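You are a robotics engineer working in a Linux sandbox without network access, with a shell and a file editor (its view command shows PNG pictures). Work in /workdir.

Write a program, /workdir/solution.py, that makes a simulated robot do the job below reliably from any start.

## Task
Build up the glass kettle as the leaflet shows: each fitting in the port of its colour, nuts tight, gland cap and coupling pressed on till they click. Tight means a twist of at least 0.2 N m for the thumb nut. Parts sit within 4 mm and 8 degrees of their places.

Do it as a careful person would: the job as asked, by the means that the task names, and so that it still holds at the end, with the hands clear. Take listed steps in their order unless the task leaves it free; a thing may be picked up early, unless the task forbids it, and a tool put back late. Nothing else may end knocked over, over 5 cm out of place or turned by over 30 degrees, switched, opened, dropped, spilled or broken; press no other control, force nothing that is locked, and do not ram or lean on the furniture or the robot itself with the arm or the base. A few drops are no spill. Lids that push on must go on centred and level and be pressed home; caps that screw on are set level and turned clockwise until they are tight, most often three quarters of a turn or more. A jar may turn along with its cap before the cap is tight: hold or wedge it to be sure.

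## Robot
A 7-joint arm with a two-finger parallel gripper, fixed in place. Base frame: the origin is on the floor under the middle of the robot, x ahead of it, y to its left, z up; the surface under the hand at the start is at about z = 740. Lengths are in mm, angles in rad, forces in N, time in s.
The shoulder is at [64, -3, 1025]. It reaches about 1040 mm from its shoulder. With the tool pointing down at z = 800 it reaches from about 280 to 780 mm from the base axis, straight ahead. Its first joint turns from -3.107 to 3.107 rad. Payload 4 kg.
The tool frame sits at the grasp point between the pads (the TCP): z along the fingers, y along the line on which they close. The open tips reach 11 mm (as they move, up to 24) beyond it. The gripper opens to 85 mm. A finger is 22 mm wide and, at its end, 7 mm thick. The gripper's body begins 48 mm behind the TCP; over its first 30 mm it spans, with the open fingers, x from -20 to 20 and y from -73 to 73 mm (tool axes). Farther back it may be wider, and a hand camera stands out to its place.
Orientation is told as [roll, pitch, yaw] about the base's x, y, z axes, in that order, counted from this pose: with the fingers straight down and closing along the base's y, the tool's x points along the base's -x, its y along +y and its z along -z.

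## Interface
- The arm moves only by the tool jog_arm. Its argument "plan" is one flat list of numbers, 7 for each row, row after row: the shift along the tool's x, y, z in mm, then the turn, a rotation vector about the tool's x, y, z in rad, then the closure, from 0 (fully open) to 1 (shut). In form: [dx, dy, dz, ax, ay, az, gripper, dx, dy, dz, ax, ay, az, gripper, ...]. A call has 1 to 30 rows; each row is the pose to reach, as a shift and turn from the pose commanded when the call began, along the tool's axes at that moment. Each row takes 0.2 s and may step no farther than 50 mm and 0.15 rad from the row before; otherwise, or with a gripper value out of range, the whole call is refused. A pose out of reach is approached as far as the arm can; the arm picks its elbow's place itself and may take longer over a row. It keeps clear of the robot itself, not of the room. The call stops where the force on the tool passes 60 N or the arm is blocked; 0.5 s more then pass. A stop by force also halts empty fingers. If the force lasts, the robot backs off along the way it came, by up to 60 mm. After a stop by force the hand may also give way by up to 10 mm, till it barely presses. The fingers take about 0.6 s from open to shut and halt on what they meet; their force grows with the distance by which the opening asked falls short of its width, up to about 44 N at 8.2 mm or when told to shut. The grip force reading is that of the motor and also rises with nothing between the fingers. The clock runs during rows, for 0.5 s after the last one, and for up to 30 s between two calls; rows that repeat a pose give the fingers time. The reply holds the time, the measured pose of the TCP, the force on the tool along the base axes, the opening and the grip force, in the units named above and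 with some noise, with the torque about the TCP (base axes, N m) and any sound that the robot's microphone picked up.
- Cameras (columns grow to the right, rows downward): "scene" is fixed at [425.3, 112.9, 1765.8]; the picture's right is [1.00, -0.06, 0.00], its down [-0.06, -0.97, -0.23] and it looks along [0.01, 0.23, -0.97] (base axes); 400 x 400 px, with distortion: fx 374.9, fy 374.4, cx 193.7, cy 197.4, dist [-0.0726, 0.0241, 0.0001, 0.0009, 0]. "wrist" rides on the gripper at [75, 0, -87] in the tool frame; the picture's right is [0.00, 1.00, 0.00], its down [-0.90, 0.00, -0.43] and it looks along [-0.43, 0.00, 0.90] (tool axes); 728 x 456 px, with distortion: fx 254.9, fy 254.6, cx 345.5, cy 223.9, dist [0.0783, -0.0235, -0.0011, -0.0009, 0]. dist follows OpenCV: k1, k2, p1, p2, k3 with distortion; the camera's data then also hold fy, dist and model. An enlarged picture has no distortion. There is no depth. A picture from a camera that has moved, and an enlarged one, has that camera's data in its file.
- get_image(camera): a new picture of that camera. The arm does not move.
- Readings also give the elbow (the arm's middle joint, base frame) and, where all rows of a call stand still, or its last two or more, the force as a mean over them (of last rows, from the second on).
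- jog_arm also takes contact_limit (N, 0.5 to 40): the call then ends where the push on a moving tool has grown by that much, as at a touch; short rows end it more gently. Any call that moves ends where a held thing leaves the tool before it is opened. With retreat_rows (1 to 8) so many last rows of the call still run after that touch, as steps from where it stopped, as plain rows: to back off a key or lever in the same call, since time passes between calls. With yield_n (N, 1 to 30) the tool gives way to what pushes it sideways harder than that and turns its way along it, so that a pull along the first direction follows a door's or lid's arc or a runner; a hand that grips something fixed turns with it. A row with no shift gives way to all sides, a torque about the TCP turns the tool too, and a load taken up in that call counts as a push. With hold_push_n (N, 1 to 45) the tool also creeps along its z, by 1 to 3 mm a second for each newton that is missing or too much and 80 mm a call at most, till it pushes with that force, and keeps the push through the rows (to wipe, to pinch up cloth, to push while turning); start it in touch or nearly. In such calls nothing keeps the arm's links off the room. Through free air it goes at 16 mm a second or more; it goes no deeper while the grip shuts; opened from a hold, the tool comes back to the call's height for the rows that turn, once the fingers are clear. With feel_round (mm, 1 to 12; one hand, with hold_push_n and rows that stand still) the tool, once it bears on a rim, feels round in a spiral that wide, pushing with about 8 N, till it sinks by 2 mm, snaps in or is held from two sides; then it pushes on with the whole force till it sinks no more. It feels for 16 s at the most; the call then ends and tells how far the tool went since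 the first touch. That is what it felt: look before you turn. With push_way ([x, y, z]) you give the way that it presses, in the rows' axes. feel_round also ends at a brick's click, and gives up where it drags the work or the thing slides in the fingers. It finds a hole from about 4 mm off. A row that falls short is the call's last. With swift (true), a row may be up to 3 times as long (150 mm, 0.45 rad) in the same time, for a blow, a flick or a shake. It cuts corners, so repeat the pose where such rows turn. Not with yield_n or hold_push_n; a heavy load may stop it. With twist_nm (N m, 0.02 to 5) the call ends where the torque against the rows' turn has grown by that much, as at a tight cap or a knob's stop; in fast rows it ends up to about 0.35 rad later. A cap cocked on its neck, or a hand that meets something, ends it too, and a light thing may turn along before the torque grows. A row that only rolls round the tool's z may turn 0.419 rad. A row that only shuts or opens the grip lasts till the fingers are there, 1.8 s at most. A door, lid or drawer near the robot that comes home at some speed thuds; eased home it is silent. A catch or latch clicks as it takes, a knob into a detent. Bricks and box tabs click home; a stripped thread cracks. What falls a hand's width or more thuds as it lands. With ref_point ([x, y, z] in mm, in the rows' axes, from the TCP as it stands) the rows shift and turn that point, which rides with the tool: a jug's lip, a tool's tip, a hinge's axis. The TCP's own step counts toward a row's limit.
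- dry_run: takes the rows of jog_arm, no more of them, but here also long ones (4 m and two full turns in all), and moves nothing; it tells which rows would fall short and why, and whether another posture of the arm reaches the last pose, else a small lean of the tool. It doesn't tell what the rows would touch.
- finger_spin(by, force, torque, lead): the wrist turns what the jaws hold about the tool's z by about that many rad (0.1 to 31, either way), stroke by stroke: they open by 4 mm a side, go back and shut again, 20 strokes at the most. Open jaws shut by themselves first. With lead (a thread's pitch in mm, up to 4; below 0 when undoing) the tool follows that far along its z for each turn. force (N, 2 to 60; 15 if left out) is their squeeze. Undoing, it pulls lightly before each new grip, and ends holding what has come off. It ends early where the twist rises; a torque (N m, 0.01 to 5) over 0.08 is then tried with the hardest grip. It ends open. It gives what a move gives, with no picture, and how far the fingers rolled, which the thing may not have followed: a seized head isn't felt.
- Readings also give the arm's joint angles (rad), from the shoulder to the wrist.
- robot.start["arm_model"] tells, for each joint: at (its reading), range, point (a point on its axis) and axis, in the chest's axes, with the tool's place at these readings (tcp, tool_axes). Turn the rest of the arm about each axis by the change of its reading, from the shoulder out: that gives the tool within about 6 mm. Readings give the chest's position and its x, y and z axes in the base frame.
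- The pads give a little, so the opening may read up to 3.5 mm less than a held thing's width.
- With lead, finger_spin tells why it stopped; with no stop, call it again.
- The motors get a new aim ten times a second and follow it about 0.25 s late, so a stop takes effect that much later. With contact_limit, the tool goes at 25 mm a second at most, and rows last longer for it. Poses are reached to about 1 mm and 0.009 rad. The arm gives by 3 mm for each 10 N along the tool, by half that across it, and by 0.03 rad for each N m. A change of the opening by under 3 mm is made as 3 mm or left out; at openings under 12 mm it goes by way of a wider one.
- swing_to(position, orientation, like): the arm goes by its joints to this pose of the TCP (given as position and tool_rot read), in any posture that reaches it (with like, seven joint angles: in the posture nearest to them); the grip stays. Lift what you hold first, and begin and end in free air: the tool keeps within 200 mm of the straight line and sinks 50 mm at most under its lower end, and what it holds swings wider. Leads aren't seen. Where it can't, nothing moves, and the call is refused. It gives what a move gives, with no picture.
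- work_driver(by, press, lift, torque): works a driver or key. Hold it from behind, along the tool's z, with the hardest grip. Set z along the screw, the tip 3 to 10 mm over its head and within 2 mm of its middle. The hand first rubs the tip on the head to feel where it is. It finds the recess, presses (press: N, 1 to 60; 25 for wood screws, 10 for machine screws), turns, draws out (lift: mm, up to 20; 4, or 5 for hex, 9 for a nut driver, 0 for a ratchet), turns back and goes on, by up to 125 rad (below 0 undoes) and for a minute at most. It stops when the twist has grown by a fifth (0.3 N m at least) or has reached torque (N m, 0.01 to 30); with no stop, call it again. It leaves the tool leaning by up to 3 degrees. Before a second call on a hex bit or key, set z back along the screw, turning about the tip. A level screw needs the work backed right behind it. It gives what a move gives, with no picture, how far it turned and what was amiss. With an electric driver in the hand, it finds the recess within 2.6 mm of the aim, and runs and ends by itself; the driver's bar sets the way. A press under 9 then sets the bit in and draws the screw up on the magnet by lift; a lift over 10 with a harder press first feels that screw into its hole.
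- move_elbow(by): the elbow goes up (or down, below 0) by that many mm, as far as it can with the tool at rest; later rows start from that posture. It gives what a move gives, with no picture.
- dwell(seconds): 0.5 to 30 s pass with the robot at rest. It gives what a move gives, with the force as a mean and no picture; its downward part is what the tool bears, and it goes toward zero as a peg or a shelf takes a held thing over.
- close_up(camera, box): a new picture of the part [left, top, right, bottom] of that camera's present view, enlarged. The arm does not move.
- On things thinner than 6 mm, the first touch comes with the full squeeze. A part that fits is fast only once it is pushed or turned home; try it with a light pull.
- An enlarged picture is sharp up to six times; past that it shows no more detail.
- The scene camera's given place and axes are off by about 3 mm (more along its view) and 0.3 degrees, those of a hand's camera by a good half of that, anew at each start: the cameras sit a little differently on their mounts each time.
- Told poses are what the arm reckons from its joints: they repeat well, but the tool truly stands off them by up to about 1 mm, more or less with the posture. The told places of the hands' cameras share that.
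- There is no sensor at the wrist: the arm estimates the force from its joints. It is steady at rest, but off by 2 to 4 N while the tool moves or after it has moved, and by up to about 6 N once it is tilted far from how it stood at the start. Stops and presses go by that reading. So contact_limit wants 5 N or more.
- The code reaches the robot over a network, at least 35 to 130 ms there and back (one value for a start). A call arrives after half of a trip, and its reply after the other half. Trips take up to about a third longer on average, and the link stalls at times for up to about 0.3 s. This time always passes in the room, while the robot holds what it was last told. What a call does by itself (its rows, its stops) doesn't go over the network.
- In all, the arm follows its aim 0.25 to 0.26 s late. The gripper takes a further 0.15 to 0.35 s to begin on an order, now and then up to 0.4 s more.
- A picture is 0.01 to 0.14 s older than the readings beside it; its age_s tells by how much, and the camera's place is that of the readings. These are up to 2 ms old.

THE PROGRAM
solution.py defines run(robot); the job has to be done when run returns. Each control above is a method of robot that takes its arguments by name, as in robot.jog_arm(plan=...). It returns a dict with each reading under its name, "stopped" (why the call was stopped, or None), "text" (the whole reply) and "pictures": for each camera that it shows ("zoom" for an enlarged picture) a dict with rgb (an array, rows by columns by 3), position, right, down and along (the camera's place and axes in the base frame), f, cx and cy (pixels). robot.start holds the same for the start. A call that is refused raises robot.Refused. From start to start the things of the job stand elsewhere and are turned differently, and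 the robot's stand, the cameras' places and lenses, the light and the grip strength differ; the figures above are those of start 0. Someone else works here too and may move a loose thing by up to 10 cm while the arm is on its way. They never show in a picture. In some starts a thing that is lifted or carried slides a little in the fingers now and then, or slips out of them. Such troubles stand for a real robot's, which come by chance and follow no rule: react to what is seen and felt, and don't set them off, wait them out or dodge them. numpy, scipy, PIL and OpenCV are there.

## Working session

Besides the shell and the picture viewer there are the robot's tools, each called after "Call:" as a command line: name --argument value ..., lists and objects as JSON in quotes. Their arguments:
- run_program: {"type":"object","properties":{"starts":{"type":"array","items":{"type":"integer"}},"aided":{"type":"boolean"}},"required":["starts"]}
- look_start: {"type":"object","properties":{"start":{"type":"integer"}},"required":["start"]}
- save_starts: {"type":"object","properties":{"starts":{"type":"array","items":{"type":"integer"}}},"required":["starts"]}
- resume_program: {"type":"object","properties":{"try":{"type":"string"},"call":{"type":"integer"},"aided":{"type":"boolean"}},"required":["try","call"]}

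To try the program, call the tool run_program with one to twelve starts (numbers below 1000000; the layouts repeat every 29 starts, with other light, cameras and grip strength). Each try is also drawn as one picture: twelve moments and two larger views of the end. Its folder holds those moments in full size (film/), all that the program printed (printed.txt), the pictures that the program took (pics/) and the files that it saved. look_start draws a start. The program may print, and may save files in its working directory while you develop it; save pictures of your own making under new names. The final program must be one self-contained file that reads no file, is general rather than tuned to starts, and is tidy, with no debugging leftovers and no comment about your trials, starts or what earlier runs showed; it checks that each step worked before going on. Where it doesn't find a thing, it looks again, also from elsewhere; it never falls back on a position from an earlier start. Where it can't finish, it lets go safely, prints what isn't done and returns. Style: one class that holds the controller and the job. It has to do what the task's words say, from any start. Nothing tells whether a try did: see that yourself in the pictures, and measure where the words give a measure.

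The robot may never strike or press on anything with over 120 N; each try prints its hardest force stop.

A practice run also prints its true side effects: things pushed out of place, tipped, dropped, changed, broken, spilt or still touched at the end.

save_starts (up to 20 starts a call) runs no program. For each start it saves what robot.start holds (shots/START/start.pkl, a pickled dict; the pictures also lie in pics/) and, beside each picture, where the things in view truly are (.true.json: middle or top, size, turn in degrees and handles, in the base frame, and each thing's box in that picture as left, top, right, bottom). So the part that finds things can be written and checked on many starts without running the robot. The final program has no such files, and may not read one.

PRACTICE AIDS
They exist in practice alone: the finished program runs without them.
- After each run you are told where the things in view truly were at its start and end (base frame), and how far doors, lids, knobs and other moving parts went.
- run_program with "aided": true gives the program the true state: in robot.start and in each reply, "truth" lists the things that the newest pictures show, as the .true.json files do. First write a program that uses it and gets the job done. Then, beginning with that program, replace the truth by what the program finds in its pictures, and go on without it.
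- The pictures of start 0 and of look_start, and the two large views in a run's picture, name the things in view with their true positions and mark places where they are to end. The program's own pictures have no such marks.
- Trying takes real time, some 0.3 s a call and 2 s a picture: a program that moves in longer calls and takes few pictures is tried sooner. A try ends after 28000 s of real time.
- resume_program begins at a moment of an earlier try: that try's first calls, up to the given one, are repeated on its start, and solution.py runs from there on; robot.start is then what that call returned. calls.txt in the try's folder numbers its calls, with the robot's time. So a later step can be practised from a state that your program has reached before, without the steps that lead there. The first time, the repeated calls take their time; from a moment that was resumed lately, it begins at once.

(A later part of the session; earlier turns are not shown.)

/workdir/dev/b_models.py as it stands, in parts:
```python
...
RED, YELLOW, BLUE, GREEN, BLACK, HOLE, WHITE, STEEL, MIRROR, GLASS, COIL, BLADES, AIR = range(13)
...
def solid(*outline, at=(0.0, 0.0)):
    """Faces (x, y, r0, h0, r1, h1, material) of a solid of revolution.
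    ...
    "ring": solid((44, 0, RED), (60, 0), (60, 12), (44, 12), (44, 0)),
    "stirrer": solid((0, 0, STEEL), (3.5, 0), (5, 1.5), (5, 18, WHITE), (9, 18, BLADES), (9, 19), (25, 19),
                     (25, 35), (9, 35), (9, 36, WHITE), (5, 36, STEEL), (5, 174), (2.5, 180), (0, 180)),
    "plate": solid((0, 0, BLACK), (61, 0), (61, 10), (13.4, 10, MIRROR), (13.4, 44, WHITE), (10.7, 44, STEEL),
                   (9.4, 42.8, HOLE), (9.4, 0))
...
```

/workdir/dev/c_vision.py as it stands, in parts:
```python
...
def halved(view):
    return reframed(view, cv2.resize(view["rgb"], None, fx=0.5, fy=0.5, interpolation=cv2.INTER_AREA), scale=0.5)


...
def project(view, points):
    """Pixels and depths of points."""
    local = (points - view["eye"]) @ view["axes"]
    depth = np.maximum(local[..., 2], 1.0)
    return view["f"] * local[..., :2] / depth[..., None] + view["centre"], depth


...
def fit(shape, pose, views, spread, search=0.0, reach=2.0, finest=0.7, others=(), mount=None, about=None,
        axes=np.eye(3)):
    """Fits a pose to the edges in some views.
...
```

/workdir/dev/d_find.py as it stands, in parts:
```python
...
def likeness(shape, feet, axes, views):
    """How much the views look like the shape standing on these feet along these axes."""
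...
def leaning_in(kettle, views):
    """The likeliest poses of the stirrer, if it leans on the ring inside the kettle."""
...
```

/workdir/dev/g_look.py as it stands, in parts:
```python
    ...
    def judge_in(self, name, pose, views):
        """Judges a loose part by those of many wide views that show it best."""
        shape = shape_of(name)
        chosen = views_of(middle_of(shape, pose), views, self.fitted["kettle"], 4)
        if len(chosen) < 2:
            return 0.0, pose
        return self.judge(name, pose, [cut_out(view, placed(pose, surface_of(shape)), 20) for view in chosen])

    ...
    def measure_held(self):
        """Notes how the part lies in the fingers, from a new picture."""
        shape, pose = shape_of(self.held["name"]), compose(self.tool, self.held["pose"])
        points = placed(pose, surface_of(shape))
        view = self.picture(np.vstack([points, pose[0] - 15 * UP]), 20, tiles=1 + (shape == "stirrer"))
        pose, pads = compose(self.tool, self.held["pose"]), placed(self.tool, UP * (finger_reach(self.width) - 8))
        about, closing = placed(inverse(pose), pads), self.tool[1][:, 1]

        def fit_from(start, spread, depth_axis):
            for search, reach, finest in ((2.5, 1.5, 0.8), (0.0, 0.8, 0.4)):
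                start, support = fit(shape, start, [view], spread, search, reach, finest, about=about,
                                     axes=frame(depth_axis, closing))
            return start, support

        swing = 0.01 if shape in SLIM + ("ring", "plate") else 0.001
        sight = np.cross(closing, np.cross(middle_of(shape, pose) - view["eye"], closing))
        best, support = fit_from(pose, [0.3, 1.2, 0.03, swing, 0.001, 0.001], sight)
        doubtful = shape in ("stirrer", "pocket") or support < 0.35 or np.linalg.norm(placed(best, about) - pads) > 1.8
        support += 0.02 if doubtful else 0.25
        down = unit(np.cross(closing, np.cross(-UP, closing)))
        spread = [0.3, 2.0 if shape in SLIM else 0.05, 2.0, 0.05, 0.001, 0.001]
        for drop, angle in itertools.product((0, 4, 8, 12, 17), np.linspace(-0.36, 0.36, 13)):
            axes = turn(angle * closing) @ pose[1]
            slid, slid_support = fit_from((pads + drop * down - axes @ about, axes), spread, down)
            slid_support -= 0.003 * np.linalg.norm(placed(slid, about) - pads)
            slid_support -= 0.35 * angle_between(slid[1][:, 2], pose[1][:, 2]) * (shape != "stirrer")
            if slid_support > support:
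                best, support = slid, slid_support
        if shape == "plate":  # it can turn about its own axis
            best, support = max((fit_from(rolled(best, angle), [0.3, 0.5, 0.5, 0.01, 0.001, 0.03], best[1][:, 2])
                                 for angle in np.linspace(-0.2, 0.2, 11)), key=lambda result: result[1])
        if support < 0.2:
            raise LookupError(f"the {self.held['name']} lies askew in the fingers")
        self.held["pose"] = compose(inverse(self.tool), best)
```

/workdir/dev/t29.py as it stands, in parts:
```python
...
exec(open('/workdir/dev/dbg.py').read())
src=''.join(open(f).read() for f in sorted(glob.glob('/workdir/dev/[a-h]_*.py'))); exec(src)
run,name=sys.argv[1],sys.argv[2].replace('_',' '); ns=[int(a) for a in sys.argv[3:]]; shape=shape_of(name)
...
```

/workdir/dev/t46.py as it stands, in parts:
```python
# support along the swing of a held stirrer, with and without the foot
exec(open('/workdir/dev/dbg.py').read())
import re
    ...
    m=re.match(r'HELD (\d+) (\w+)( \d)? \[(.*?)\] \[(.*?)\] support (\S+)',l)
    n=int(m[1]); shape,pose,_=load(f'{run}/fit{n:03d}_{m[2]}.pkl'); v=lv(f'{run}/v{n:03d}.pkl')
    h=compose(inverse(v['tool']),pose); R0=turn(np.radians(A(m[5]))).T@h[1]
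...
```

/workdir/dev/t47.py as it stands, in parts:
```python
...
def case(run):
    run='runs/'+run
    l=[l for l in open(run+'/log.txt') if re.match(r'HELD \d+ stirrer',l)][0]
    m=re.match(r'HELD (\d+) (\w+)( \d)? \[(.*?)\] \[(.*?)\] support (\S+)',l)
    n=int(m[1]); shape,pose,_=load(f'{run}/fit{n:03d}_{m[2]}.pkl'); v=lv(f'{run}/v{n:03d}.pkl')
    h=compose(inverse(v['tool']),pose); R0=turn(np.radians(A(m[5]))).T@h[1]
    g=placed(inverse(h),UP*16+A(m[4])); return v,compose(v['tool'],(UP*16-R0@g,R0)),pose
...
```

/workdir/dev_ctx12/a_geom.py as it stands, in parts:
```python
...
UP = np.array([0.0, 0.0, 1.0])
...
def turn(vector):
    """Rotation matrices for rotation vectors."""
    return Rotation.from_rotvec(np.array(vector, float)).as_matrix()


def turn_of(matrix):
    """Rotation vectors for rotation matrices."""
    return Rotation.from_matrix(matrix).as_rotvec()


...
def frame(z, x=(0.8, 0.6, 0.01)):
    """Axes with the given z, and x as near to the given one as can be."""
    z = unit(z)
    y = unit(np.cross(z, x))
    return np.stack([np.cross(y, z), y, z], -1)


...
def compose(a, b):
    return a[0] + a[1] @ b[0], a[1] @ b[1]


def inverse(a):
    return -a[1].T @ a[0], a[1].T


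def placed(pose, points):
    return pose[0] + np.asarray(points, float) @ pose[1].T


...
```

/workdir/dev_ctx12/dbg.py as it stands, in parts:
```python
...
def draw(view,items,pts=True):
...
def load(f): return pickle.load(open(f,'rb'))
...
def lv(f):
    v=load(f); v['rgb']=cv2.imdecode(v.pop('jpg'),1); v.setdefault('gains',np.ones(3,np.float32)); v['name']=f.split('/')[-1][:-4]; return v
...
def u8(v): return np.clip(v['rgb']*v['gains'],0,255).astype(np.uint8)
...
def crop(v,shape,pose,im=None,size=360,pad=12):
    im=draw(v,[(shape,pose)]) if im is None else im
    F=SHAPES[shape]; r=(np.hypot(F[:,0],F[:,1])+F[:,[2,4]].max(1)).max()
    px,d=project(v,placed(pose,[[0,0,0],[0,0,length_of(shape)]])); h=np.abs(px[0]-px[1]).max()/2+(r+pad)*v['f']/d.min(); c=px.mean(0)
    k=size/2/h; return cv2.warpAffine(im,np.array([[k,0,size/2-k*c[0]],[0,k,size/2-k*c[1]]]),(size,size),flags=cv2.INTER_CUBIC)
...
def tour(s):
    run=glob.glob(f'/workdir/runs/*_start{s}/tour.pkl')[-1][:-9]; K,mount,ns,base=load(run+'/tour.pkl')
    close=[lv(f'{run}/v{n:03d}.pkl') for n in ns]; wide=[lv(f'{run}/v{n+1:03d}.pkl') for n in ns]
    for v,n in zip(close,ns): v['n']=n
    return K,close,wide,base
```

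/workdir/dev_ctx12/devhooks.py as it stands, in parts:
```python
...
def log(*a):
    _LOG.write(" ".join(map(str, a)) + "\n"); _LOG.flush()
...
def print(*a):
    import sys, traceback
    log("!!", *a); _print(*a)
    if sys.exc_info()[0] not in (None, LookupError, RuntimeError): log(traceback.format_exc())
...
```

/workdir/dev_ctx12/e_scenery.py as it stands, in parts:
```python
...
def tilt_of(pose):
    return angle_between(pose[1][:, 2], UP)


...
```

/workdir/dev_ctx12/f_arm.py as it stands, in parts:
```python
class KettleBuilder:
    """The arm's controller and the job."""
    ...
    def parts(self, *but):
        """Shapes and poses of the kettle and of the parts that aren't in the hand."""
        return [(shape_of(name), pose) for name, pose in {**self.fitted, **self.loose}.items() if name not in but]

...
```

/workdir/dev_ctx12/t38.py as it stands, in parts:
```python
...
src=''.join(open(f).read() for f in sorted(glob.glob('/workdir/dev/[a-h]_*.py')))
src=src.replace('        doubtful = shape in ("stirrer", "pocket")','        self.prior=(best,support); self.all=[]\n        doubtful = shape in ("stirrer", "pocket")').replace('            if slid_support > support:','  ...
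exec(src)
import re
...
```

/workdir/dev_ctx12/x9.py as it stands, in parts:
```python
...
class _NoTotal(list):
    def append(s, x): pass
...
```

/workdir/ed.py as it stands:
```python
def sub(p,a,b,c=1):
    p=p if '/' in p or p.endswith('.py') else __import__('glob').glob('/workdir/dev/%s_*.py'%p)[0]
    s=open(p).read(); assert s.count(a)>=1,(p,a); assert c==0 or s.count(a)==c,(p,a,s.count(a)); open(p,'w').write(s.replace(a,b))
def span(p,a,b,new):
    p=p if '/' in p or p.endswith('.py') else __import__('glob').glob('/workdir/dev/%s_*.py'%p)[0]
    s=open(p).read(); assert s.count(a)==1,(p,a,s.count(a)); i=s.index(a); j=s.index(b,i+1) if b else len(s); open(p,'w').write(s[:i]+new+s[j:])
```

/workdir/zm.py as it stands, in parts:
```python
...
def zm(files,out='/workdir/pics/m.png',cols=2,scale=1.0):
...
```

View /workdir/pics/m.png

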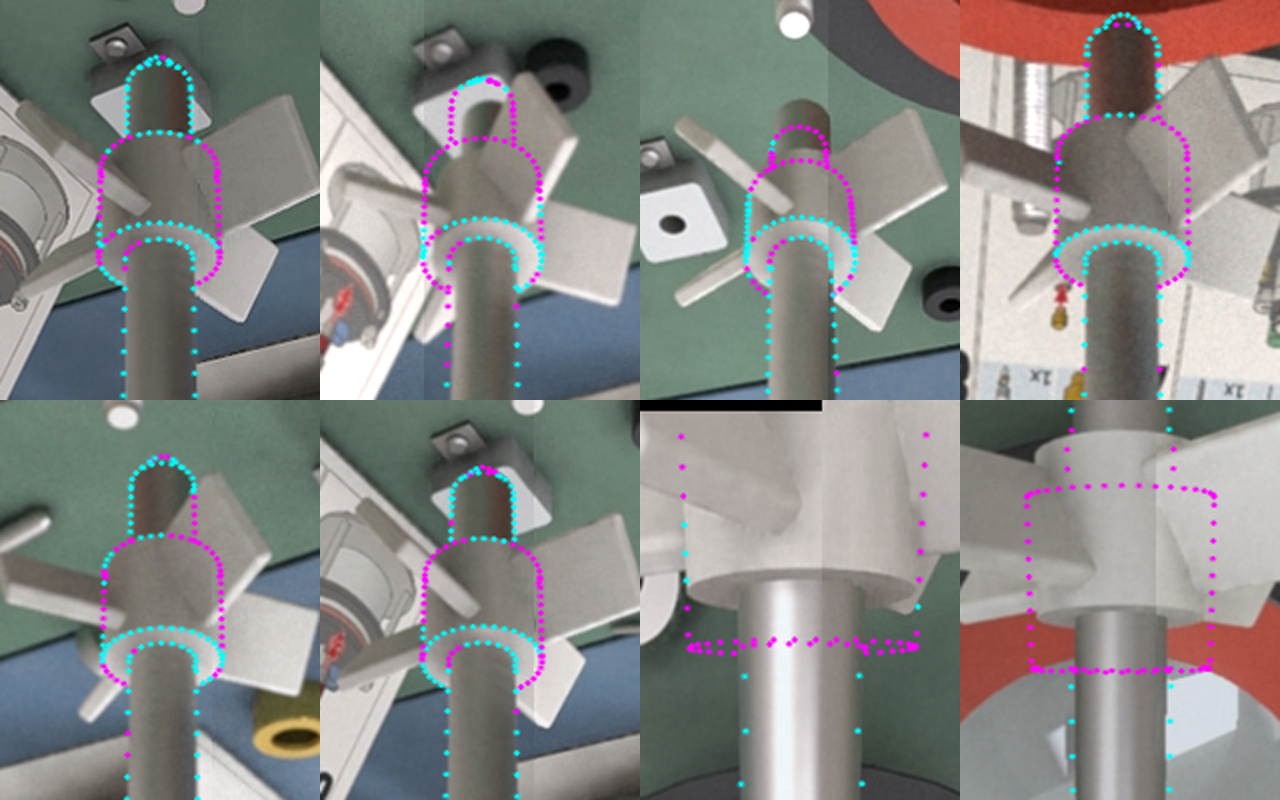

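```bash
cd /workdir && cat > /tmp/e.py <<'EOF'
exec(open('/workdir/ed.py').read())
sub('b','''    "stirrer": solid((0, 0, STEEL), (3.5, 0), (5, 1.5), (5, 18, WHITE), (9, 18, BLADES), (9, 19), (25, 19),
                     (25, 35), (9, 35), (9, 36, WHITE), (5, 36, STEEL), (5, 174), (2.5, 180), (0, 180)),
''','''    "stirrer": solid((0, 0, STEEL), (2, 0), (5, 4), (5, 20.4, WHITE), (9, 20.4, BLADES), (25, 20.4), (25, 35),
                     (9, 35), (9, 36, WHITE), (5, 36, STEEL), (5, 174), (2.5, 180), (0, 180)),
    "spindle": solid((0, 0, STEEL), (2, 0), (5, 4), (5, 20.4, WHITE), (8.9, 20.4), (8.9, 36), (5, 36, STEEL),
                     (5, 174), (2.5, 180), (0, 180)),
''')
sub('g','''        about, closing = placed(inverse(pose), pads), self.tool[1][:, 1]
''','''        about, closing = placed(inverse(pose), pads), self.tool[1][:, 1]
        model = "spindle" if shape == "stirrer" else shape  # its foot shows between the blades
''')
sub('g','''start, support = fit(shape, start, [view], spread''','''start, support = fit(model, start, [view], spread''')
EOF
python3 /tmp/e.py; cat > dev/t49.py <<'EOF'
# replay of the held-stirrer measurements, chained
exec(open('/workdir/dev/dbg.py').read())
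src=''.join(open(f).read() for f in sorted(glob.glob('/workdir/dev/[a-h]_*.py')))
src=src.replace('        doubtful = shape in ("stirrer", "pocket")','        self.prior=(best,support); self.all=[]\n        doubtful = shape in ("stirrer", "pocket")').replace('            if slid_support > support:','            self.all.append((slid_support,slid))\n            if slid_support > support:')
exec(src)
import re
from multiprocessing import Pool
A=lambda s:np.array([float(x) for x in s.split()])
def one(f):
    run=f[:-8]; cur=None; out=''; last=0
    for l in open(f):
        m=re.match(r'HELD (\d+) (stirrer)( \d)? \[(.*?)\] \[(.*?)\] support (\S+)',l)
        if m:
            n=int(m[1]); shape,pose,_=load(f'{run}/fit{n:03d}_{m[2]}.pkl'); v=lv(f'{run}/v{n:03d}.pkl')
            h=compose(inverse(v['tool']),pose)
            if cur is None or n>last+12:
                R0=turn(np.radians(A(m[5]))).T@h[1]; g=placed(inverse(h),UP*16+A(m[4])); was=cur=(UP*16-R0@g,R0)
            last=n
            k=KettleBuilder.__new__(KettleBuilder); k.tool=v['tool']; k.width=v['width']; k.held={'name':shape,'pose':cur}; k.picture=lambda *a,**kw:v
            try: k.measure_held()
            except LookupError: out+=' ASKEW'
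            cur=k.held['pose']
            def d(p):
                e=(p[0]-was[0])@frame(was[1][:,2],[0,1,0]); return '%4.1f(%4.1f,%4.1f)'%(np.degrees(turn_of(p[1]@R0.T))[1],e[1],e[2])
            out+=' | %.2f/%.2f new %s old %s'%(k.prior[1],max(e[0] for e in k.all),d(cur),d(h))
        m=re.match(r'INSERT stirrer (\w+) \[(.*?)\]',l)
        if m: out+=' I %s'%A(m[2]).round(0)
    return out and run[-12:].replace('_start',' ')+' l%2.0f'%np.degrees(np.arccos(-R0[2,2]))+out.replace('  ',' ')
with Pool(2) as p:
    for o in p.imap(one,sorted(sum((glob.glob(f'/workdir/runs/{a}/log.txt') for a in sys.argv[1:]),[]))):
        if o: print(o,flush=True)
EOF
OMP_NUM_THREADS=1 python3 dev/t49.py '032*' '035*' '036*' '039*' '040*'
```

```text
032 145 l60 | 0.39/0.40 new 0.7( 1.1,-0.5) old -1.6(-2.7,-1.0) I [ 1. -0. -1.]
032 146 l75 | 0.31/0.37 new 29.4(51.6,-4.5) old -1.7(-4.6,-1.4) I [-1. 0. -1.]
032 147 l30 | 0.42/0.44 new -0.5(-2.8, 3.8) old -8.0(-12.8,-0.5) I [1. 0. 3.]
032 148 l90 | 0.26/0.35 new 5.2( 9.4,-16.9) old -7.5(-14.9,-1.1) I [ 0. -0. -1.]
032 149 l45 | 0.35/0.36 new 0.8( 1.5, 0.3) old 0.1( 0.4,-0.2) I [ 0. 0. -0.]
032 150 l60 | 0.37/0.37 new 0.9( 2.2,-0.5) old 0.2( 0.7,-1.0) I [ 1. 0. -1.]
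032 151 l60 | 0.18/0.35 new -6.0(-11.5,-6.7) old -7.4(-14.8,-7.4) I [ 1. -0. -1.]
032 152 l60 | 0.35/0.36 new -0.3(-0.5,-0.5) old -1.8(-3.2,-0.8) I [-0. -1. 1.]
035 153 l75 | 0.30/0.30 new 0.4( 0.1,-1.7) old -0.9(-2.1,-1.7) I [-1. -0. 4.]
035 154 l60 | 0.33/0.31 new 0.4( 0.5,-1.1) old -2.3(-2.9,-1.5) I [ 0. 0. -1.]
035 156 l75 | 0.26/0.28 new 5.8( 6.8, 1.2) old -1.6(-3.9, 0.6) I [ 0. -0. -0.]
035 163 l75 | 0.29/0.28 new 0.5( 0.7,-1.0) old -2.6(-4.3,-1.2) I [ 0. 0. -1.]
035 164 l45 | 0.43/0.42 new 0.8( 1.7,-1.2) old 0.0( 0.4,-1.6) I [ 1. 0. -1.]
035 165 l75 | 0.29/0.30 new 0.3( 0.9, 1.5) old -1.4(-3.4, 1.1) I [ 1. -1. -1.]
035 177 l90 | 0.30/0.42 new 9.2(18.5,-16.2) old 3.4( 9.0, 1.9) I [-0. -0. 2.]
035 180 l60 | 0.38/0.38 new 0.9( 1.6,-0.3) old -0.7(-1.2,-1.0) I [ 0. -0. 4.]
036 183 l60 | 0.36/0.39 new 1.5( 3.7, 0.1) old -1.2(-2.0,-1.3) | 0.37/0.37 new 1.2( 3.1,-0.1) old -1.4(-1.8,-1.1) I [-0. 1. -1.]
036 184 l75 | 0.44/0.44 new 0.8( 1.9, 1.5) old -2.2(-3.4, 1.1) | 0.32/0.33 new 0.8( 1.8, 1.5) old -2.4(-3.2, 1.3) I [ 0. -1. 1.]
036 185 l75 | 0.40/0.40 new 0.8( 1.2,-0.9) old -3.2(-4.2,-1.2) | 0.28/0.31 new 23.8(39.7,-7.9) old -3.8(-4.6,-1.0) I [ 0. 0. -0.]
036 186 l60 | 0.40/0.42 new 1.7( 3.1,-0.6) old -0.8(-1.5,-1.6) | 0.53/0.53 new 1.6( 2.8,-0.6) old -0.7(-1.3,-1.6) I [-0. 1. 4.]
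036 188 l75 | 0.41/0.43 new -2.4(-1.9,-0.7) old -0.0( 0.7, 2.5) | 0.33/0.33 new -2.9(-2.7,-0.7) old -6.1(-9.6,-1.0) I [-0. -1. 4.]
036 194 l75 | 0.39/0.39 new 1.1( 2.0, 0.3) old 7.0( 9.3, 5.5) | 0.31/0.30 new 0.8( 1.4, 0.3) old -1.9(-3.9,-0.1) I [-0. 0. -1.]
036 195 l45 | 0.43/0.44 new 0.6( 1.3,-1.1) old 0.1( 0.5,-1.3) I [-0. 0. -1.]
036 196 l90 | 0.56/0.57 new -0.7(-2.5,-1.9) old 0.7( 1.2,-0.1) | 0.22/0.36 new 4.3( 7.5,-17.3) old -1.4(-2.9,-3.5) I [-0. -0. 4.]
039 187 l90 | 0.39/0.49 new 4.4(12.4, 0.3) old 1.6( 4.2,-0.4) | 0.28/0.38 new 2.7( 6.7, 0.3) old -0.2(-1.5,-0.3) I [ 1. 1. -2.]
039 189 l60 | 0.40/0.38 new 0.5( 0.9,-0.3) old -3.6(-4.9,-1.2) | 0.30/0.33 new -2.0(-2.7,-1.0) old -3.5(-6.0,-1.6) I [ 1. 0. -1.]
039 190 l45 | 0.42/0.42 new -0.9(-1.3,-0.7) old -0.7(-2.0,-1.1) I [-0. 0. -0.]
039 191 l75 | 0.26/0.43 new -5.4(-10.7, 0.6) old -1.1(-2.8,-0.0) | 0.38/0.38 new -5.8(-11.5, 0.6) old -7.4(-14.9,-0.1) I [ 1. 0. -0.]
039 206 l90 | 0.26/0.38 new 3.5(11.7,-2.8) old 6.5(15.9, 0.6) | 0.42/0.46 new -0.1( 5.1,-3.7) old -0.4( 4.2,-3.8) I [-0. 1. -0.]
039 209 l60 | 0.30/0.30 new 0.4( 0.8, 0.6) old -3.6(-4.5,-1.4) | 0.31/0.31 new 0.7( 1.3, 0.8) old -2.6(-2.4, 0.5) I [1. 1. 0.]
039 213 l75 | 0.38/0.39 new 0.5( 1.2, 1.2) old -2.5(-6.9,-0.3) | 0.33/0.33 new -0.0( 0.3, 1.1) old -2.3(-5.7, 0.6) I [-0. 1. 4.]
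039 225 l90 | 0.46/0.47 new -1.0(-2.5,-0.6) old 0.7( 3.2,-0.8) | 0.36/0.46 new -0.6(-3.4,-12.7) old -4.5(-9.6,-0.8) I [-0. -0. -0.]
040 197 l75 | 0.42/0.43 new 0.6( 0.8,-0.5) old -4.2(-6.6,-1.5) | 0.35/0.40 new -2.4(-0.0,-0.3) old -3.8(-6.0,-1.0) I [ 0. -1. 3.]
040 198 l45 | 0.09/0.27 new -5.8(-11.4, 9.8) old -9.0(-20.1, 5.4)
040 199 l45 | 0.39/0.39 new -0.4(-0.6,-0.7) old -0.1(-0.0,-0.4) I [0. 1. 0.]
040 200 l45 | 0.35/0.36 new -0.7(-1.0,-0.5) old -6.5(-12.9,-5.0) I [-1. -5. -5.]
040 201 l45 | 0.32/0.35 new -2.8(-5.7, 0.3) old -0.4(-1.1, 2.1) I [ 1. -2. 3.]
040 202 l90 | 0.44/0.48 new 1.5( 5.6, 0.6) old 2.8( 9.5, 0.3) | 0.41/0.42 new 1.0( 4.4, 0.4) old -0.4( 0.3,-0.1) I [0. 0. 0.]
040 203 l60 | 0.43/0.42 new 0.0(-0.0,-1.6) old -2.1(-6.7,-3.5) | 0.45/0.45 new -0.0(-0.1,-1.5) old -2.4(-5.4,-2.8) I [ 0. 1. -2.]
040 204 l60 | 0.40/0.40 new 0.9( 1.4,-1.5) old -3.0(-3.2,-1.9) | 0.33/0.32 new 0.7( 1.1,-1.4) old -3.0(-2.6,-1.6) I [ 1. -0. -1.]
040 242 l75 | 0.38/0.41 new 5.3(-0.7,-0.8) old -2.3(-5.8,-0.4) | 0.25/0.30 new 0.6(-2.6, 0.3) old -1.9(-5.3, 0.3) I [ 0. -0. 3.]
```

```bash
cd /workdir && cat > dev/t50.py <<'EOF'
src=open('/workdir/dev/t47.py').read().split("if __name__")[0]; exec(src)
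ims=[]
for run in sys.argv[1:]:
    v,was,pose=case(run); im=draw(v,[('spindle',was)]); c=int(v['centre'][0]); ims.append(cv2.resize(im[:,c-220:c+220],(300,600),interpolation=cv2.INTER_AREA))
zm(ims,cols=5,out='pics/m.png')
EOF
python3 dev/t50.py 032_start146 032_start148 035_start156 035_start177 039_start187
```

```text
(no output)
```

View /workdir/pics/m.png

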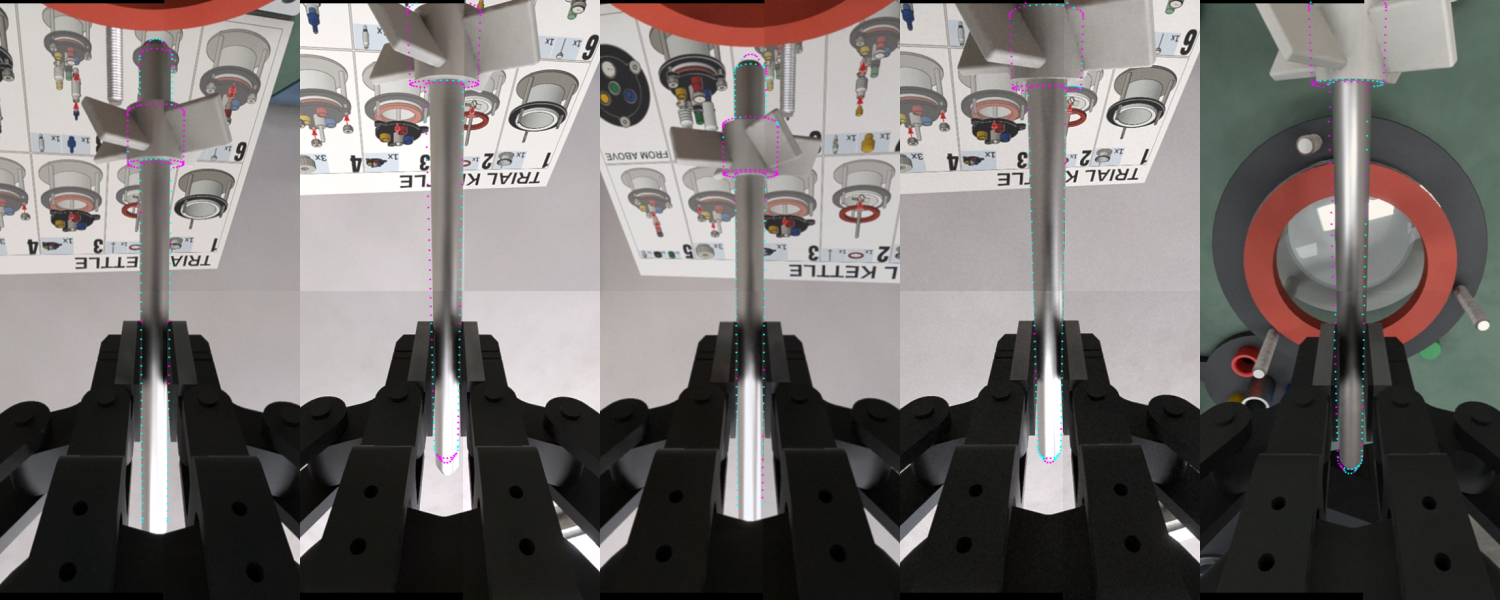

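```bash
cd /workdir && cat > /tmp/e.py <<'EOF'
exec(open('/workdir/ed.py').read())
sub('b','''(5, 20.4, WHITE), (8.9, 20.4), (8.9, 36), (5, 36, STEEL),
                     (5, 174),''','''(5, 20.4, MIRROR), (8.9, 20.4), (8.9, 36, WHITE),
                     (5, 36, STEEL), (5, 174),''')
EOF
python3 /tmp/e.py; OMP_NUM_THREADS=1 python3 dev/t49.py '032*' '035*' '036*' '039*' '040*' | sed -E 's/ I \[.*//; s/^0.. //; s/new //g;s/  / /g'
```

```text
145 l60 | 0.48/0.48 0.1( 0.0,-0.6) old -1.6(-2.7,-1.0)
146 l75 | 0.50/0.50 0.5( 0.7,-0.9) old -1.7(-4.6,-1.4)
147 l30 | 0.48/0.52 0.9(-5.2, 0.5) old -8.0(-12.8,-0.5)
148 l90 | 0.41/0.49 -5.8(-9.8,-0.9) old -7.5(-14.9,-1.1)
149 l45 | 0.47/0.48 0.7( 1.3, 0.2) old 0.1( 0.4,-0.2)
150 l60 | 0.46/0.48 0.6( 1.4,-0.8) old 0.2( 0.7,-1.0)
151 l60 | 0.19/0.54 -6.1(-11.7,-6.7) old -7.4(-14.8,-7.4)
152 l60 | 0.50/0.50 -0.5(-0.8,-0.5) old -1.8(-3.2,-0.8)
153 l75 | 0.51/0.50 0.5( 0.2,-1.8) old -0.9(-2.1,-1.7)
154 l60 | 0.48/0.47 -0.1(-0.2,-1.3) old -2.3(-2.9,-1.5)
156 l75 | 0.41/0.42 0.7( 1.4, 0.9) old -1.6(-3.9, 0.6)
163 l75 | 0.43/0.43 0.3( 0.2,-1.1) old -2.6(-4.3,-1.2)
164 l45 | 0.62/0.62 0.7( 1.5,-1.3) old 0.0( 0.4,-1.6)
165 l75 | 0.51/0.51 0.6( 1.4, 1.5) old -1.4(-3.4, 1.1)
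177 l90 | 0.45/0.56 5.8(13.0,-1.2) old 3.4( 9.0, 1.9)
180 l60 | 0.57/0.57 0.8( 1.4,-0.4) old -0.7(-1.2,-1.0)
183 l60 | 0.33/0.40 1.7( 3.8, 0.1) old -1.2(-2.0,-1.3) | 0.50/0.50 1.1( 2.9,-0.2) old -1.4(-1.8,-1.1)
184 l75 | 0.42/0.44 1.1( 0.5, 0.7) old -2.2(-3.4, 1.1) | 0.48/0.47 1.5( 1.5, 1.4) old -2.4(-3.2, 1.3)
185 l75 | 0.38/0.37 0.9( 1.4,-0.9) old -3.2(-4.2,-1.2) | 0.42/0.42 0.3( 0.2,-1.0) old -3.8(-4.6,-1.0)
186 l60 | 0.35/0.38 2.0( 3.4,-0.5) old -0.8(-1.5,-1.6) | 0.64/0.64 1.4( 2.3,-0.8) old -0.7(-1.3,-1.6)
188 l75 | 0.39/0.39 -1.0(-2.1,-0.9) old -0.0( 0.7, 2.5) | 0.49/0.48 -1.6(-3.1,-1.1) old -6.1(-9.6,-1.0)
194 l75 | 0.32/0.41 7.4(12.1, 2.0) old 7.0( 9.3, 5.5) | 0.34/0.51 0.3( 1.2, 0.3) old -1.9(-3.9,-0.1)
195 l45 | 0.62/0.61 0.5( 1.1,-1.2) old 0.1( 0.5,-1.3)
196 l90 | 0.64/0.65 -0.7(-2.4,-1.9) old 0.7( 1.2,-0.1) | 0.54/0.54 -1.1(-3.1,-1.8) old -1.4(-2.9,-3.5)
187 l90 | 0.45/0.52 5.2( 6.2,-0.5) old 1.6( 4.2,-0.4) | 0.52/0.51 5.3( 6.3,-0.5) old -0.2(-1.5,-0.3)
189 l60 | 0.35/0.37 0.7( 1.1,-0.3) old -3.6(-4.9,-1.2) | 0.38/0.41 -1.9(-3.4,-1.2) old -3.5(-6.0,-1.6)
190 l45 | 0.58/0.58 -1.0(-1.5,-0.7) old -0.7(-2.0,-1.1)
191 l75 | 0.32/0.40 -4.9(-9.7, 0.8) old -1.1(-2.8,-0.0) | 0.51/0.51 -5.8(-11.7, 0.5) old -7.4(-14.9,-0.1)
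206 l90 | 0.26/0.44 7.1(16.7,-1.5) old 6.5(15.9, 0.6) | 0.38/0.57 0.0( 4.9,-3.7) old -0.4( 4.2,-3.8)
209 l60 | 0.27/0.29 0.4( 0.7,-0.8) old -3.6(-4.5,-1.4) | 0.46/0.48 1.0( 0.9, 0.5) old -2.6(-2.4, 0.5)
213 l75 | 0.32/0.40 8.8(12.8, 3.1) old -2.5(-6.9,-0.3) | 0.33/0.49 -0.4( 0.0, 1.1) old -2.3(-5.7, 0.6)
225 l90 | 0.41/0.46 8.9( 9.6,-0.6) old 0.7( 3.2,-0.8) | 0.46/0.50 6.8( 5.9,-17.4) old -4.5(-9.6,-0.8)
197 l75 | 0.44/0.43 -0.4(-1.1,-1.3) old -4.2(-6.6,-1.5) | 0.49/0.56 -2.5(-0.0,-0.3) old -3.8(-6.0,-1.0)
198 l45 | 0.10/0.39 -5.6(-11.4, 9.7) old -9.0(-20.1, 5.4)
199 l45 | 0.56/0.55 -0.6(-0.8,-0.8) old -0.1(-0.0,-0.4)
200 l45 | 0.46/0.47 -0.8(-1.2,-0.6) old -6.5(-12.9,-5.0)
201 l45 | 0.44/0.49 -2.9(-5.9, 0.2) old -0.4(-1.1, 2.1)
202 l90 | 0.39/0.49 13.4(19.4, 2.8) old 2.8( 9.5, 0.3) | 0.37/0.49 -0.4(-5.8,-1.2) old -0.4( 0.3,-0.1)
203 l60 | 0.36/0.36 0.1( 0.1,-1.5) old -2.1(-6.7,-3.5) | 0.58/0.59 -0.2(-0.4,-1.6) old -2.4(-5.4,-2.8)
204 l60 | 0.38/0.38 0.8( 1.3,-1.5) old -3.0(-3.2,-1.9) | 0.45/0.47 0.2( 0.3,-1.6) old -3.0(-2.6,-1.6)
242 l75 | 0.35/0.43 6.3(-0.7,-0.9) old -2.3(-5.8,-0.4) | 0.41/0.47 8.3( 3.8,-0.1) old -1.9(-5.3, 0.3)
```

```bash
cd /workdir && cat > /tmp/e.py <<'EOF'
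exec(open('/workdir/ed.py').read())
sub('g',''' * (shape != "stirrer")
''','''
''')
sub('g','''support += 0.02 if doubtful else 0.25''','''support += 0.03 if doubtful else 0.25''')
EOF
python3 /tmp/e.py; OMP_NUM_THREADS=1 python3 dev/t49.py '032*' '035*' '036*' '039*' '040*' | sed -E 's/ I \[.*//; s/^0.. //; s/new //g;s/ old[^|]*/ /g;s/  / /g' | paste - - | cut -c1-170
```

```text
145 l60 | 0.48/0.48 0.1( 0.0,-0.6) 	146 l75 | 0.50/0.50 0.5( 0.7,-0.9) 
147 l30 | 0.48/0.51 0.7(-5.1, 0.7) 	148 l90 | 0.41/0.45 -5.8(-9.8,-0.9) 
149 l45 | 0.47/0.47 0.7( 1.3, 0.2) 	150 l60 | 0.46/0.47 0.6( 1.4,-0.8) 
151 l60 | 0.19/0.50 -6.1(-11.7,-6.7) 	152 l60 | 0.50/0.50 -0.5(-0.8,-0.5) 
153 l75 | 0.51/0.49 0.5( 0.2,-1.8) 	154 l60 | 0.48/0.47 -0.1(-0.2,-1.3) 
156 l75 | 0.41/0.40 0.7( 1.4, 0.9) 	163 l75 | 0.43/0.42 0.3( 0.2,-1.1) 
164 l45 | 0.62/0.61 0.7( 1.5,-1.3) 	165 l75 | 0.51/0.51 0.6( 1.4, 1.5) 
177 l90 | 0.45/0.52 5.8(13.0,-1.2) 	180 l60 | 0.57/0.57 0.8( 1.4,-0.4) 
183 l60 | 0.33/0.39 1.7( 3.8, 0.1) | 0.50/0.49 1.1( 2.9,-0.2) 	184 l75 | 0.42/0.44 0.4( 0.9, 0.8) | 0.47/0.47 0.7( 1.8, 1.5) 
185 l75 | 0.38/0.36 0.9( 1.4,-0.9) | 0.42/0.42 0.3( 0.2,-1.0) 	186 l60 | 0.35/0.37 1.6( 2.7,-0.8) | 0.64/0.63 1.2( 2.1,-0.8) 
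188 l75 | 0.39/0.38 -1.0(-2.1,-0.9) | 0.49/0.47 -1.6(-3.1,-1.1) 	194 l75 | 0.32/0.36 -1.9(-3.1,-0.6) | 0.47/0.49 -1.1(-1.5, 0.1) 
195 l45 | 0.62/0.61 0.5( 1.1,-1.2) 	196 l90 | 0.64/0.65 -0.7(-2.4,-1.9) | 0.54/0.54 -1.1(-3.1,-1.8) 
187 l90 | 0.45/0.51 2.5( 6.9,-0.2) | 0.46/0.49 0.3(-0.2,-0.3) 	189 l60 | 0.35/0.36 0.7( 1.1,-0.3) | 0.38/0.40 0.3( 0.5,-0.5) 
190 l45 | 0.58/0.57 -1.0(-1.5,-0.7) 	191 l75 | 0.32/0.37 -4.9(-9.7, 0.8) | 0.51/0.50 -5.8(-11.7, 0.5) 
206 l90 | 0.26/0.40 7.1(16.7,-1.5) | 0.38/0.53 0.0( 4.9,-3.7) 	209 l60 | 0.27/0.27 0.4( 0.7,-0.8) | 0.46/0.47 0.5( 0.9, 0.7) 
213 l75 | 0.32/0.35 -0.4(-0.6, 0.4) | 0.50/0.50 -0.3(-0.2, 1.1) 	225 l90 | 0.41/0.43 -0.7(-1.6,-0.4) | 0.48/0.52 -3.4(-7.1,-0.7) 
197 l75 | 0.44/0.43 -0.4(-1.1,-1.3) | 0.49/0.55 -2.5(-0.0,-0.3) 	198 l45 | 0.10/0.36 -5.6(-11.4, 9.7) 
199 l45 | 0.56/0.55 -0.6(-0.8,-0.8) 	200 l45 | 0.46/0.47 -0.8(-1.2,-0.6) 
201 l45 | 0.44/0.47 -1.2(-2.3, 1.6) 	202 l90 | 0.39/0.42 3.4(10.5, 1.4) | 0.51/0.51 2.1( 7.5, 0.7) 
203 l60 | 0.36/0.36 0.1( 0.1,-1.5) | 0.58/0.59 -0.2(-0.4,-1.6) 	204 l60 | 0.38/0.38 0.8( 1.3,-1.5) | 0.45/0.46 0.2( 0.3,-1.6) 
242 l75 | 0.35/0.40 -1.3(-3.6,-0.3) | 0.51/0.51 -0.6(-2.1, 0.5) 	
```

```bash
cd /workdir && awk '/CHECK stirrer None/{f++} f>=3' runs/040_start200/log.txt | grep -E "JUDGE stirrer|IDENT|!!|PLAN stirrer cost|MEASURE.*stirrer" | grep -vE "merit (0\.[0-3]|-)" | grep -v MEASURE | sed -E 's/^(IDENT cpu [0-9]+).*(.{40})$/\1 ..\2/' | head -24 | cut -c1-150; ls runs/040_start200/ | grep -E "^(v|fit)2[6-9]" | tr '\n' ' '; grep -E "^ #2(6[0-9]|7[0-9]) " runs/040_start200/log.txt | cut -c1-100
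```

```text
IDENT cpu 14 ..), 'thermometer': ([338, 377, 751], 82)}
IDENT cpu 46 .., 82), 'stirrer': ([484, 596, 826], 23)}
PLAN stirrer cost 0.56 on [  0.   0. 170.] lean 0 pickz -0.92 open 32 rel 32 short 0 cpu 4.3 
JUDGE stirrer [340, 342, 344] [491. 601. 823.] tilt 23 merit 0.51
JUDGE stirrer [344] [491. 600. 824.] tilt 22 merit 0.41
!! Trying again: the stirrer isn't where it was.
IDENT cpu 16 .. 82), 'stirrer': ([692, 548, 812], 140)}
!! Trying again: there is no way to take the stirrer.
IDENT cpu 25 .. 82), 'stirrer': ([821, 381, 816], 147)}
PLAN stirrer cost 4.54 on [-9.15 12.01 92.46] lean 135 pickz -0.84 open 32 rel 32 short 0 cpu 2.6 leeway 9
JUDGE stirrer [402] [816. 383. 822.] tilt 146 merit 0.54
JUDGE stirrer [398, 400, 402] [807. 365. 824.] tilt 148 merit 0.41
JUDGE stirrer [402] [811. 365. 817.] tilt 149 merit 0.66
!! Trying again: the stirrer isn't where it was.
IDENT cpu 20 .. 82), 'stirrer': ([741, 495, 823], 157)}
PLAN stirrer cost 4.61 on [-12.74  -8.1   92.46] lean 135 pickz -0.65 open 32 rel 32 short 0 cpu 4.7 leeway 18
JUDGE stirrer [430, 432, 434] [773. 495. 823.] tilt 157 merit 0.43
JUDGE stirrer [430, 432, 434] [756. 499. 828.] tilt 156 merit 0.44
JUDGE stirrer [430, 432, 434] [720. 491. 826.] tilt 159 merit 0.63
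!! Trying again: the stirrer isn't where it was.
IDENT cpu 26 .. 82), 'stirrer': ([780, 450, 824], 160)}
PLAN stirrer cost 8.63 on [-18.77   3.53  92.46] lean 135 pickz -0.53 open 32 rel 32 short 0 cpu 4.3 leeway 18
!! Trying again: the stirrer isn't where it was.
!! DEV LIMIT
v260.pkl v267.pkl v268.pkl v275.pkl v276.pkl v281.pkl v282.pkl v287.pkl v288.pkl v293.pkl v294.pkl v299.pkl 
```

```bash
cd /workdir && OMP_NUM_THREADS=1 python3 dev/t29.py 040_start200 stirrer 233 240 245 252; cat > dev/t51.py <<'EOF'
exec(open('/workdir/dev/dbg.py').read())
def cr(run,n,p,r=95,size=400):
    v=lv(f'runs/{run}/v{n:03d}.pkl'); px,d=project(v,np.array(p,float)); h=r*v['f']/d; k=size/2/h
    return cv2.warpAffine(u8(v),np.array([[k,0,size/2-k*px[0]],[0,k,size/2-k*px[1]]]),(size,size),flags=cv2.INTER_CUBIC)
zm([cr('040_start200',n,[482,332,852]) for n in (233,240,245,252)],cols=4,out='pics/m.png')
EOF
python3 dev/t51.py
```

```text
  judged 0.27 [266. 424. 844.] 153
  judged 0.58 [514. 509. 817.] 148
  judged 0.43 [483. 330. 842.] 38
  judged 0.0 [663. 111. 790.] 125
  judged 0.55 [479. 341. 835.] 34
  judged 0.43 [230. 448. 806.] 137
  judged 0.22 [324. 372. 825.] 155
  judged 0.0 [582. 433. 820.] 151
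  judged 0.48 [478. 359. 836.] 159
  judged 0.3 [354. 422. 821.] 153
  judged 0.0 [299. 139. 823.] 157
  judged 0.34 [305. 438. 819.] 28
040_start200 kettle [479. 302. 740.] None 14.532271385192871
```

View /workdir/pics/m.png

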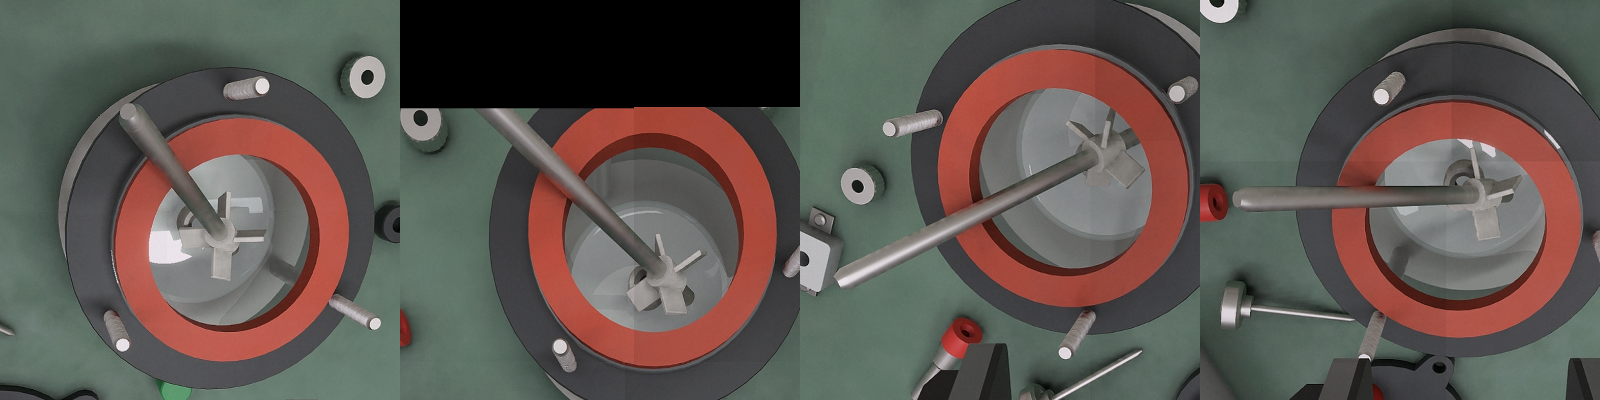

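```bash
cd /workdir && cat > dev/t52.py <<'EOF'
exec(open('/workdir/dev/dbg.py').read())
exec(''.join(open(f).read() for f in sorted(glob.glob('/workdir/dev/[f-h]_*.py'))))
run=sys.argv[1]; ns=[int(a) for a in sys.argv[2:]]
st=[f for f in sorted(glob.glob(f'runs/{run}/state_*.pkl')) if int(f.split('state_')[1].split('_')[0])<ns[0]][-1]
k=KettleBuilder.__new__(KettleBuilder); k.__dict__.update(dict(touched=np.zeros((0,3))),**load(st)[1]); k.loose.pop('stirrer',None); k.tried=[1]
views=[lv(f'runs/{run}/v{n:03d}.pkl') for n in ns]; K=k.fitted['kettle']; coarse=[halved(v) for v in views]
res=[]
for p in leaning_in(K,coarse):
    q,s=fit('stirrer',p,coarse,[3,3,3,.04,.04,.06],search=4,reach=3,finest=1.3,others=k.parts())
    m,r=k.judge_in('stirrer',q,views); res.append((m,r))
    print(placed(inverse(K),p[0]).round(),placed(inverse(K),r[0]).round(),'%.2f merit %.2f'%(s,m),np.degrees(tilt_of(r)).round(),[('%.2f'%fit('stirrer',r,[v],[1,1,1,.003,.003,.003],reach=1.5,finest=.5)[1],'%.2f'%likeness('stirrer',r[0][None],r[1][None,:,2],[v])[0]) for v in views])
r=max(res,key=lambda e:e[0])[1]
zm([crop(v,'stirrer',r,size=400,pad=0) for v in views],cols=4,out='pics/m.png')
EOF
OMP_NUM_THREADS=1 python3 dev/t52.py 040_start200 233 240 245 252; grep -l "in_kettle\|leaning" runs/*/log.txt | head
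```

```text
[ -0. -30.  28.] [  8. -35.  30.] 0.23 merit 0.60 39.0 [('0.16', '0.22'), ('0.33', '0.26'), ('0.13', '0.27'), ('0.15', '0.33')]
[ -0. -30.  28.] [  4. -18.  32.] 0.18 merit 0.54 36.0 [('0.11', '0.30'), ('0.37', '0.28'), ('0.17', '0.10'), ('0.07', '0.11')]
[ -0. -24.  28.] [ -1. -15.  21.] 0.19 merit 0.55 34.0 [('0.18', '0.35'), ('0.15', '0.34'), ('0.18', '0.15'), ('0.19', '0.01')]
[ -6. -30.  28.] [  7. -32.  26.] 0.18 merit 0.61 35.0 [('0.16', '0.21'), ('0.36', '0.19'), ('0.08', '0.32'), ('0.19', '0.39')]
[  6. -30.  28.] [ 14. -24.  32.] 0.24 merit 0.43 38.0 [('0.11', '0.18'), ('0.10', '0.24'), ('0.13', '0.09'), ('0.10', '0.06')]
[ -6. -12.  28.] [  6. -13.  22.] 0.07 merit 0.58 18.0 [('0.13', '0.36'), ('0.08', '0.43'), ('0.06', '0.38'), ('0.09', '0.23')]
```

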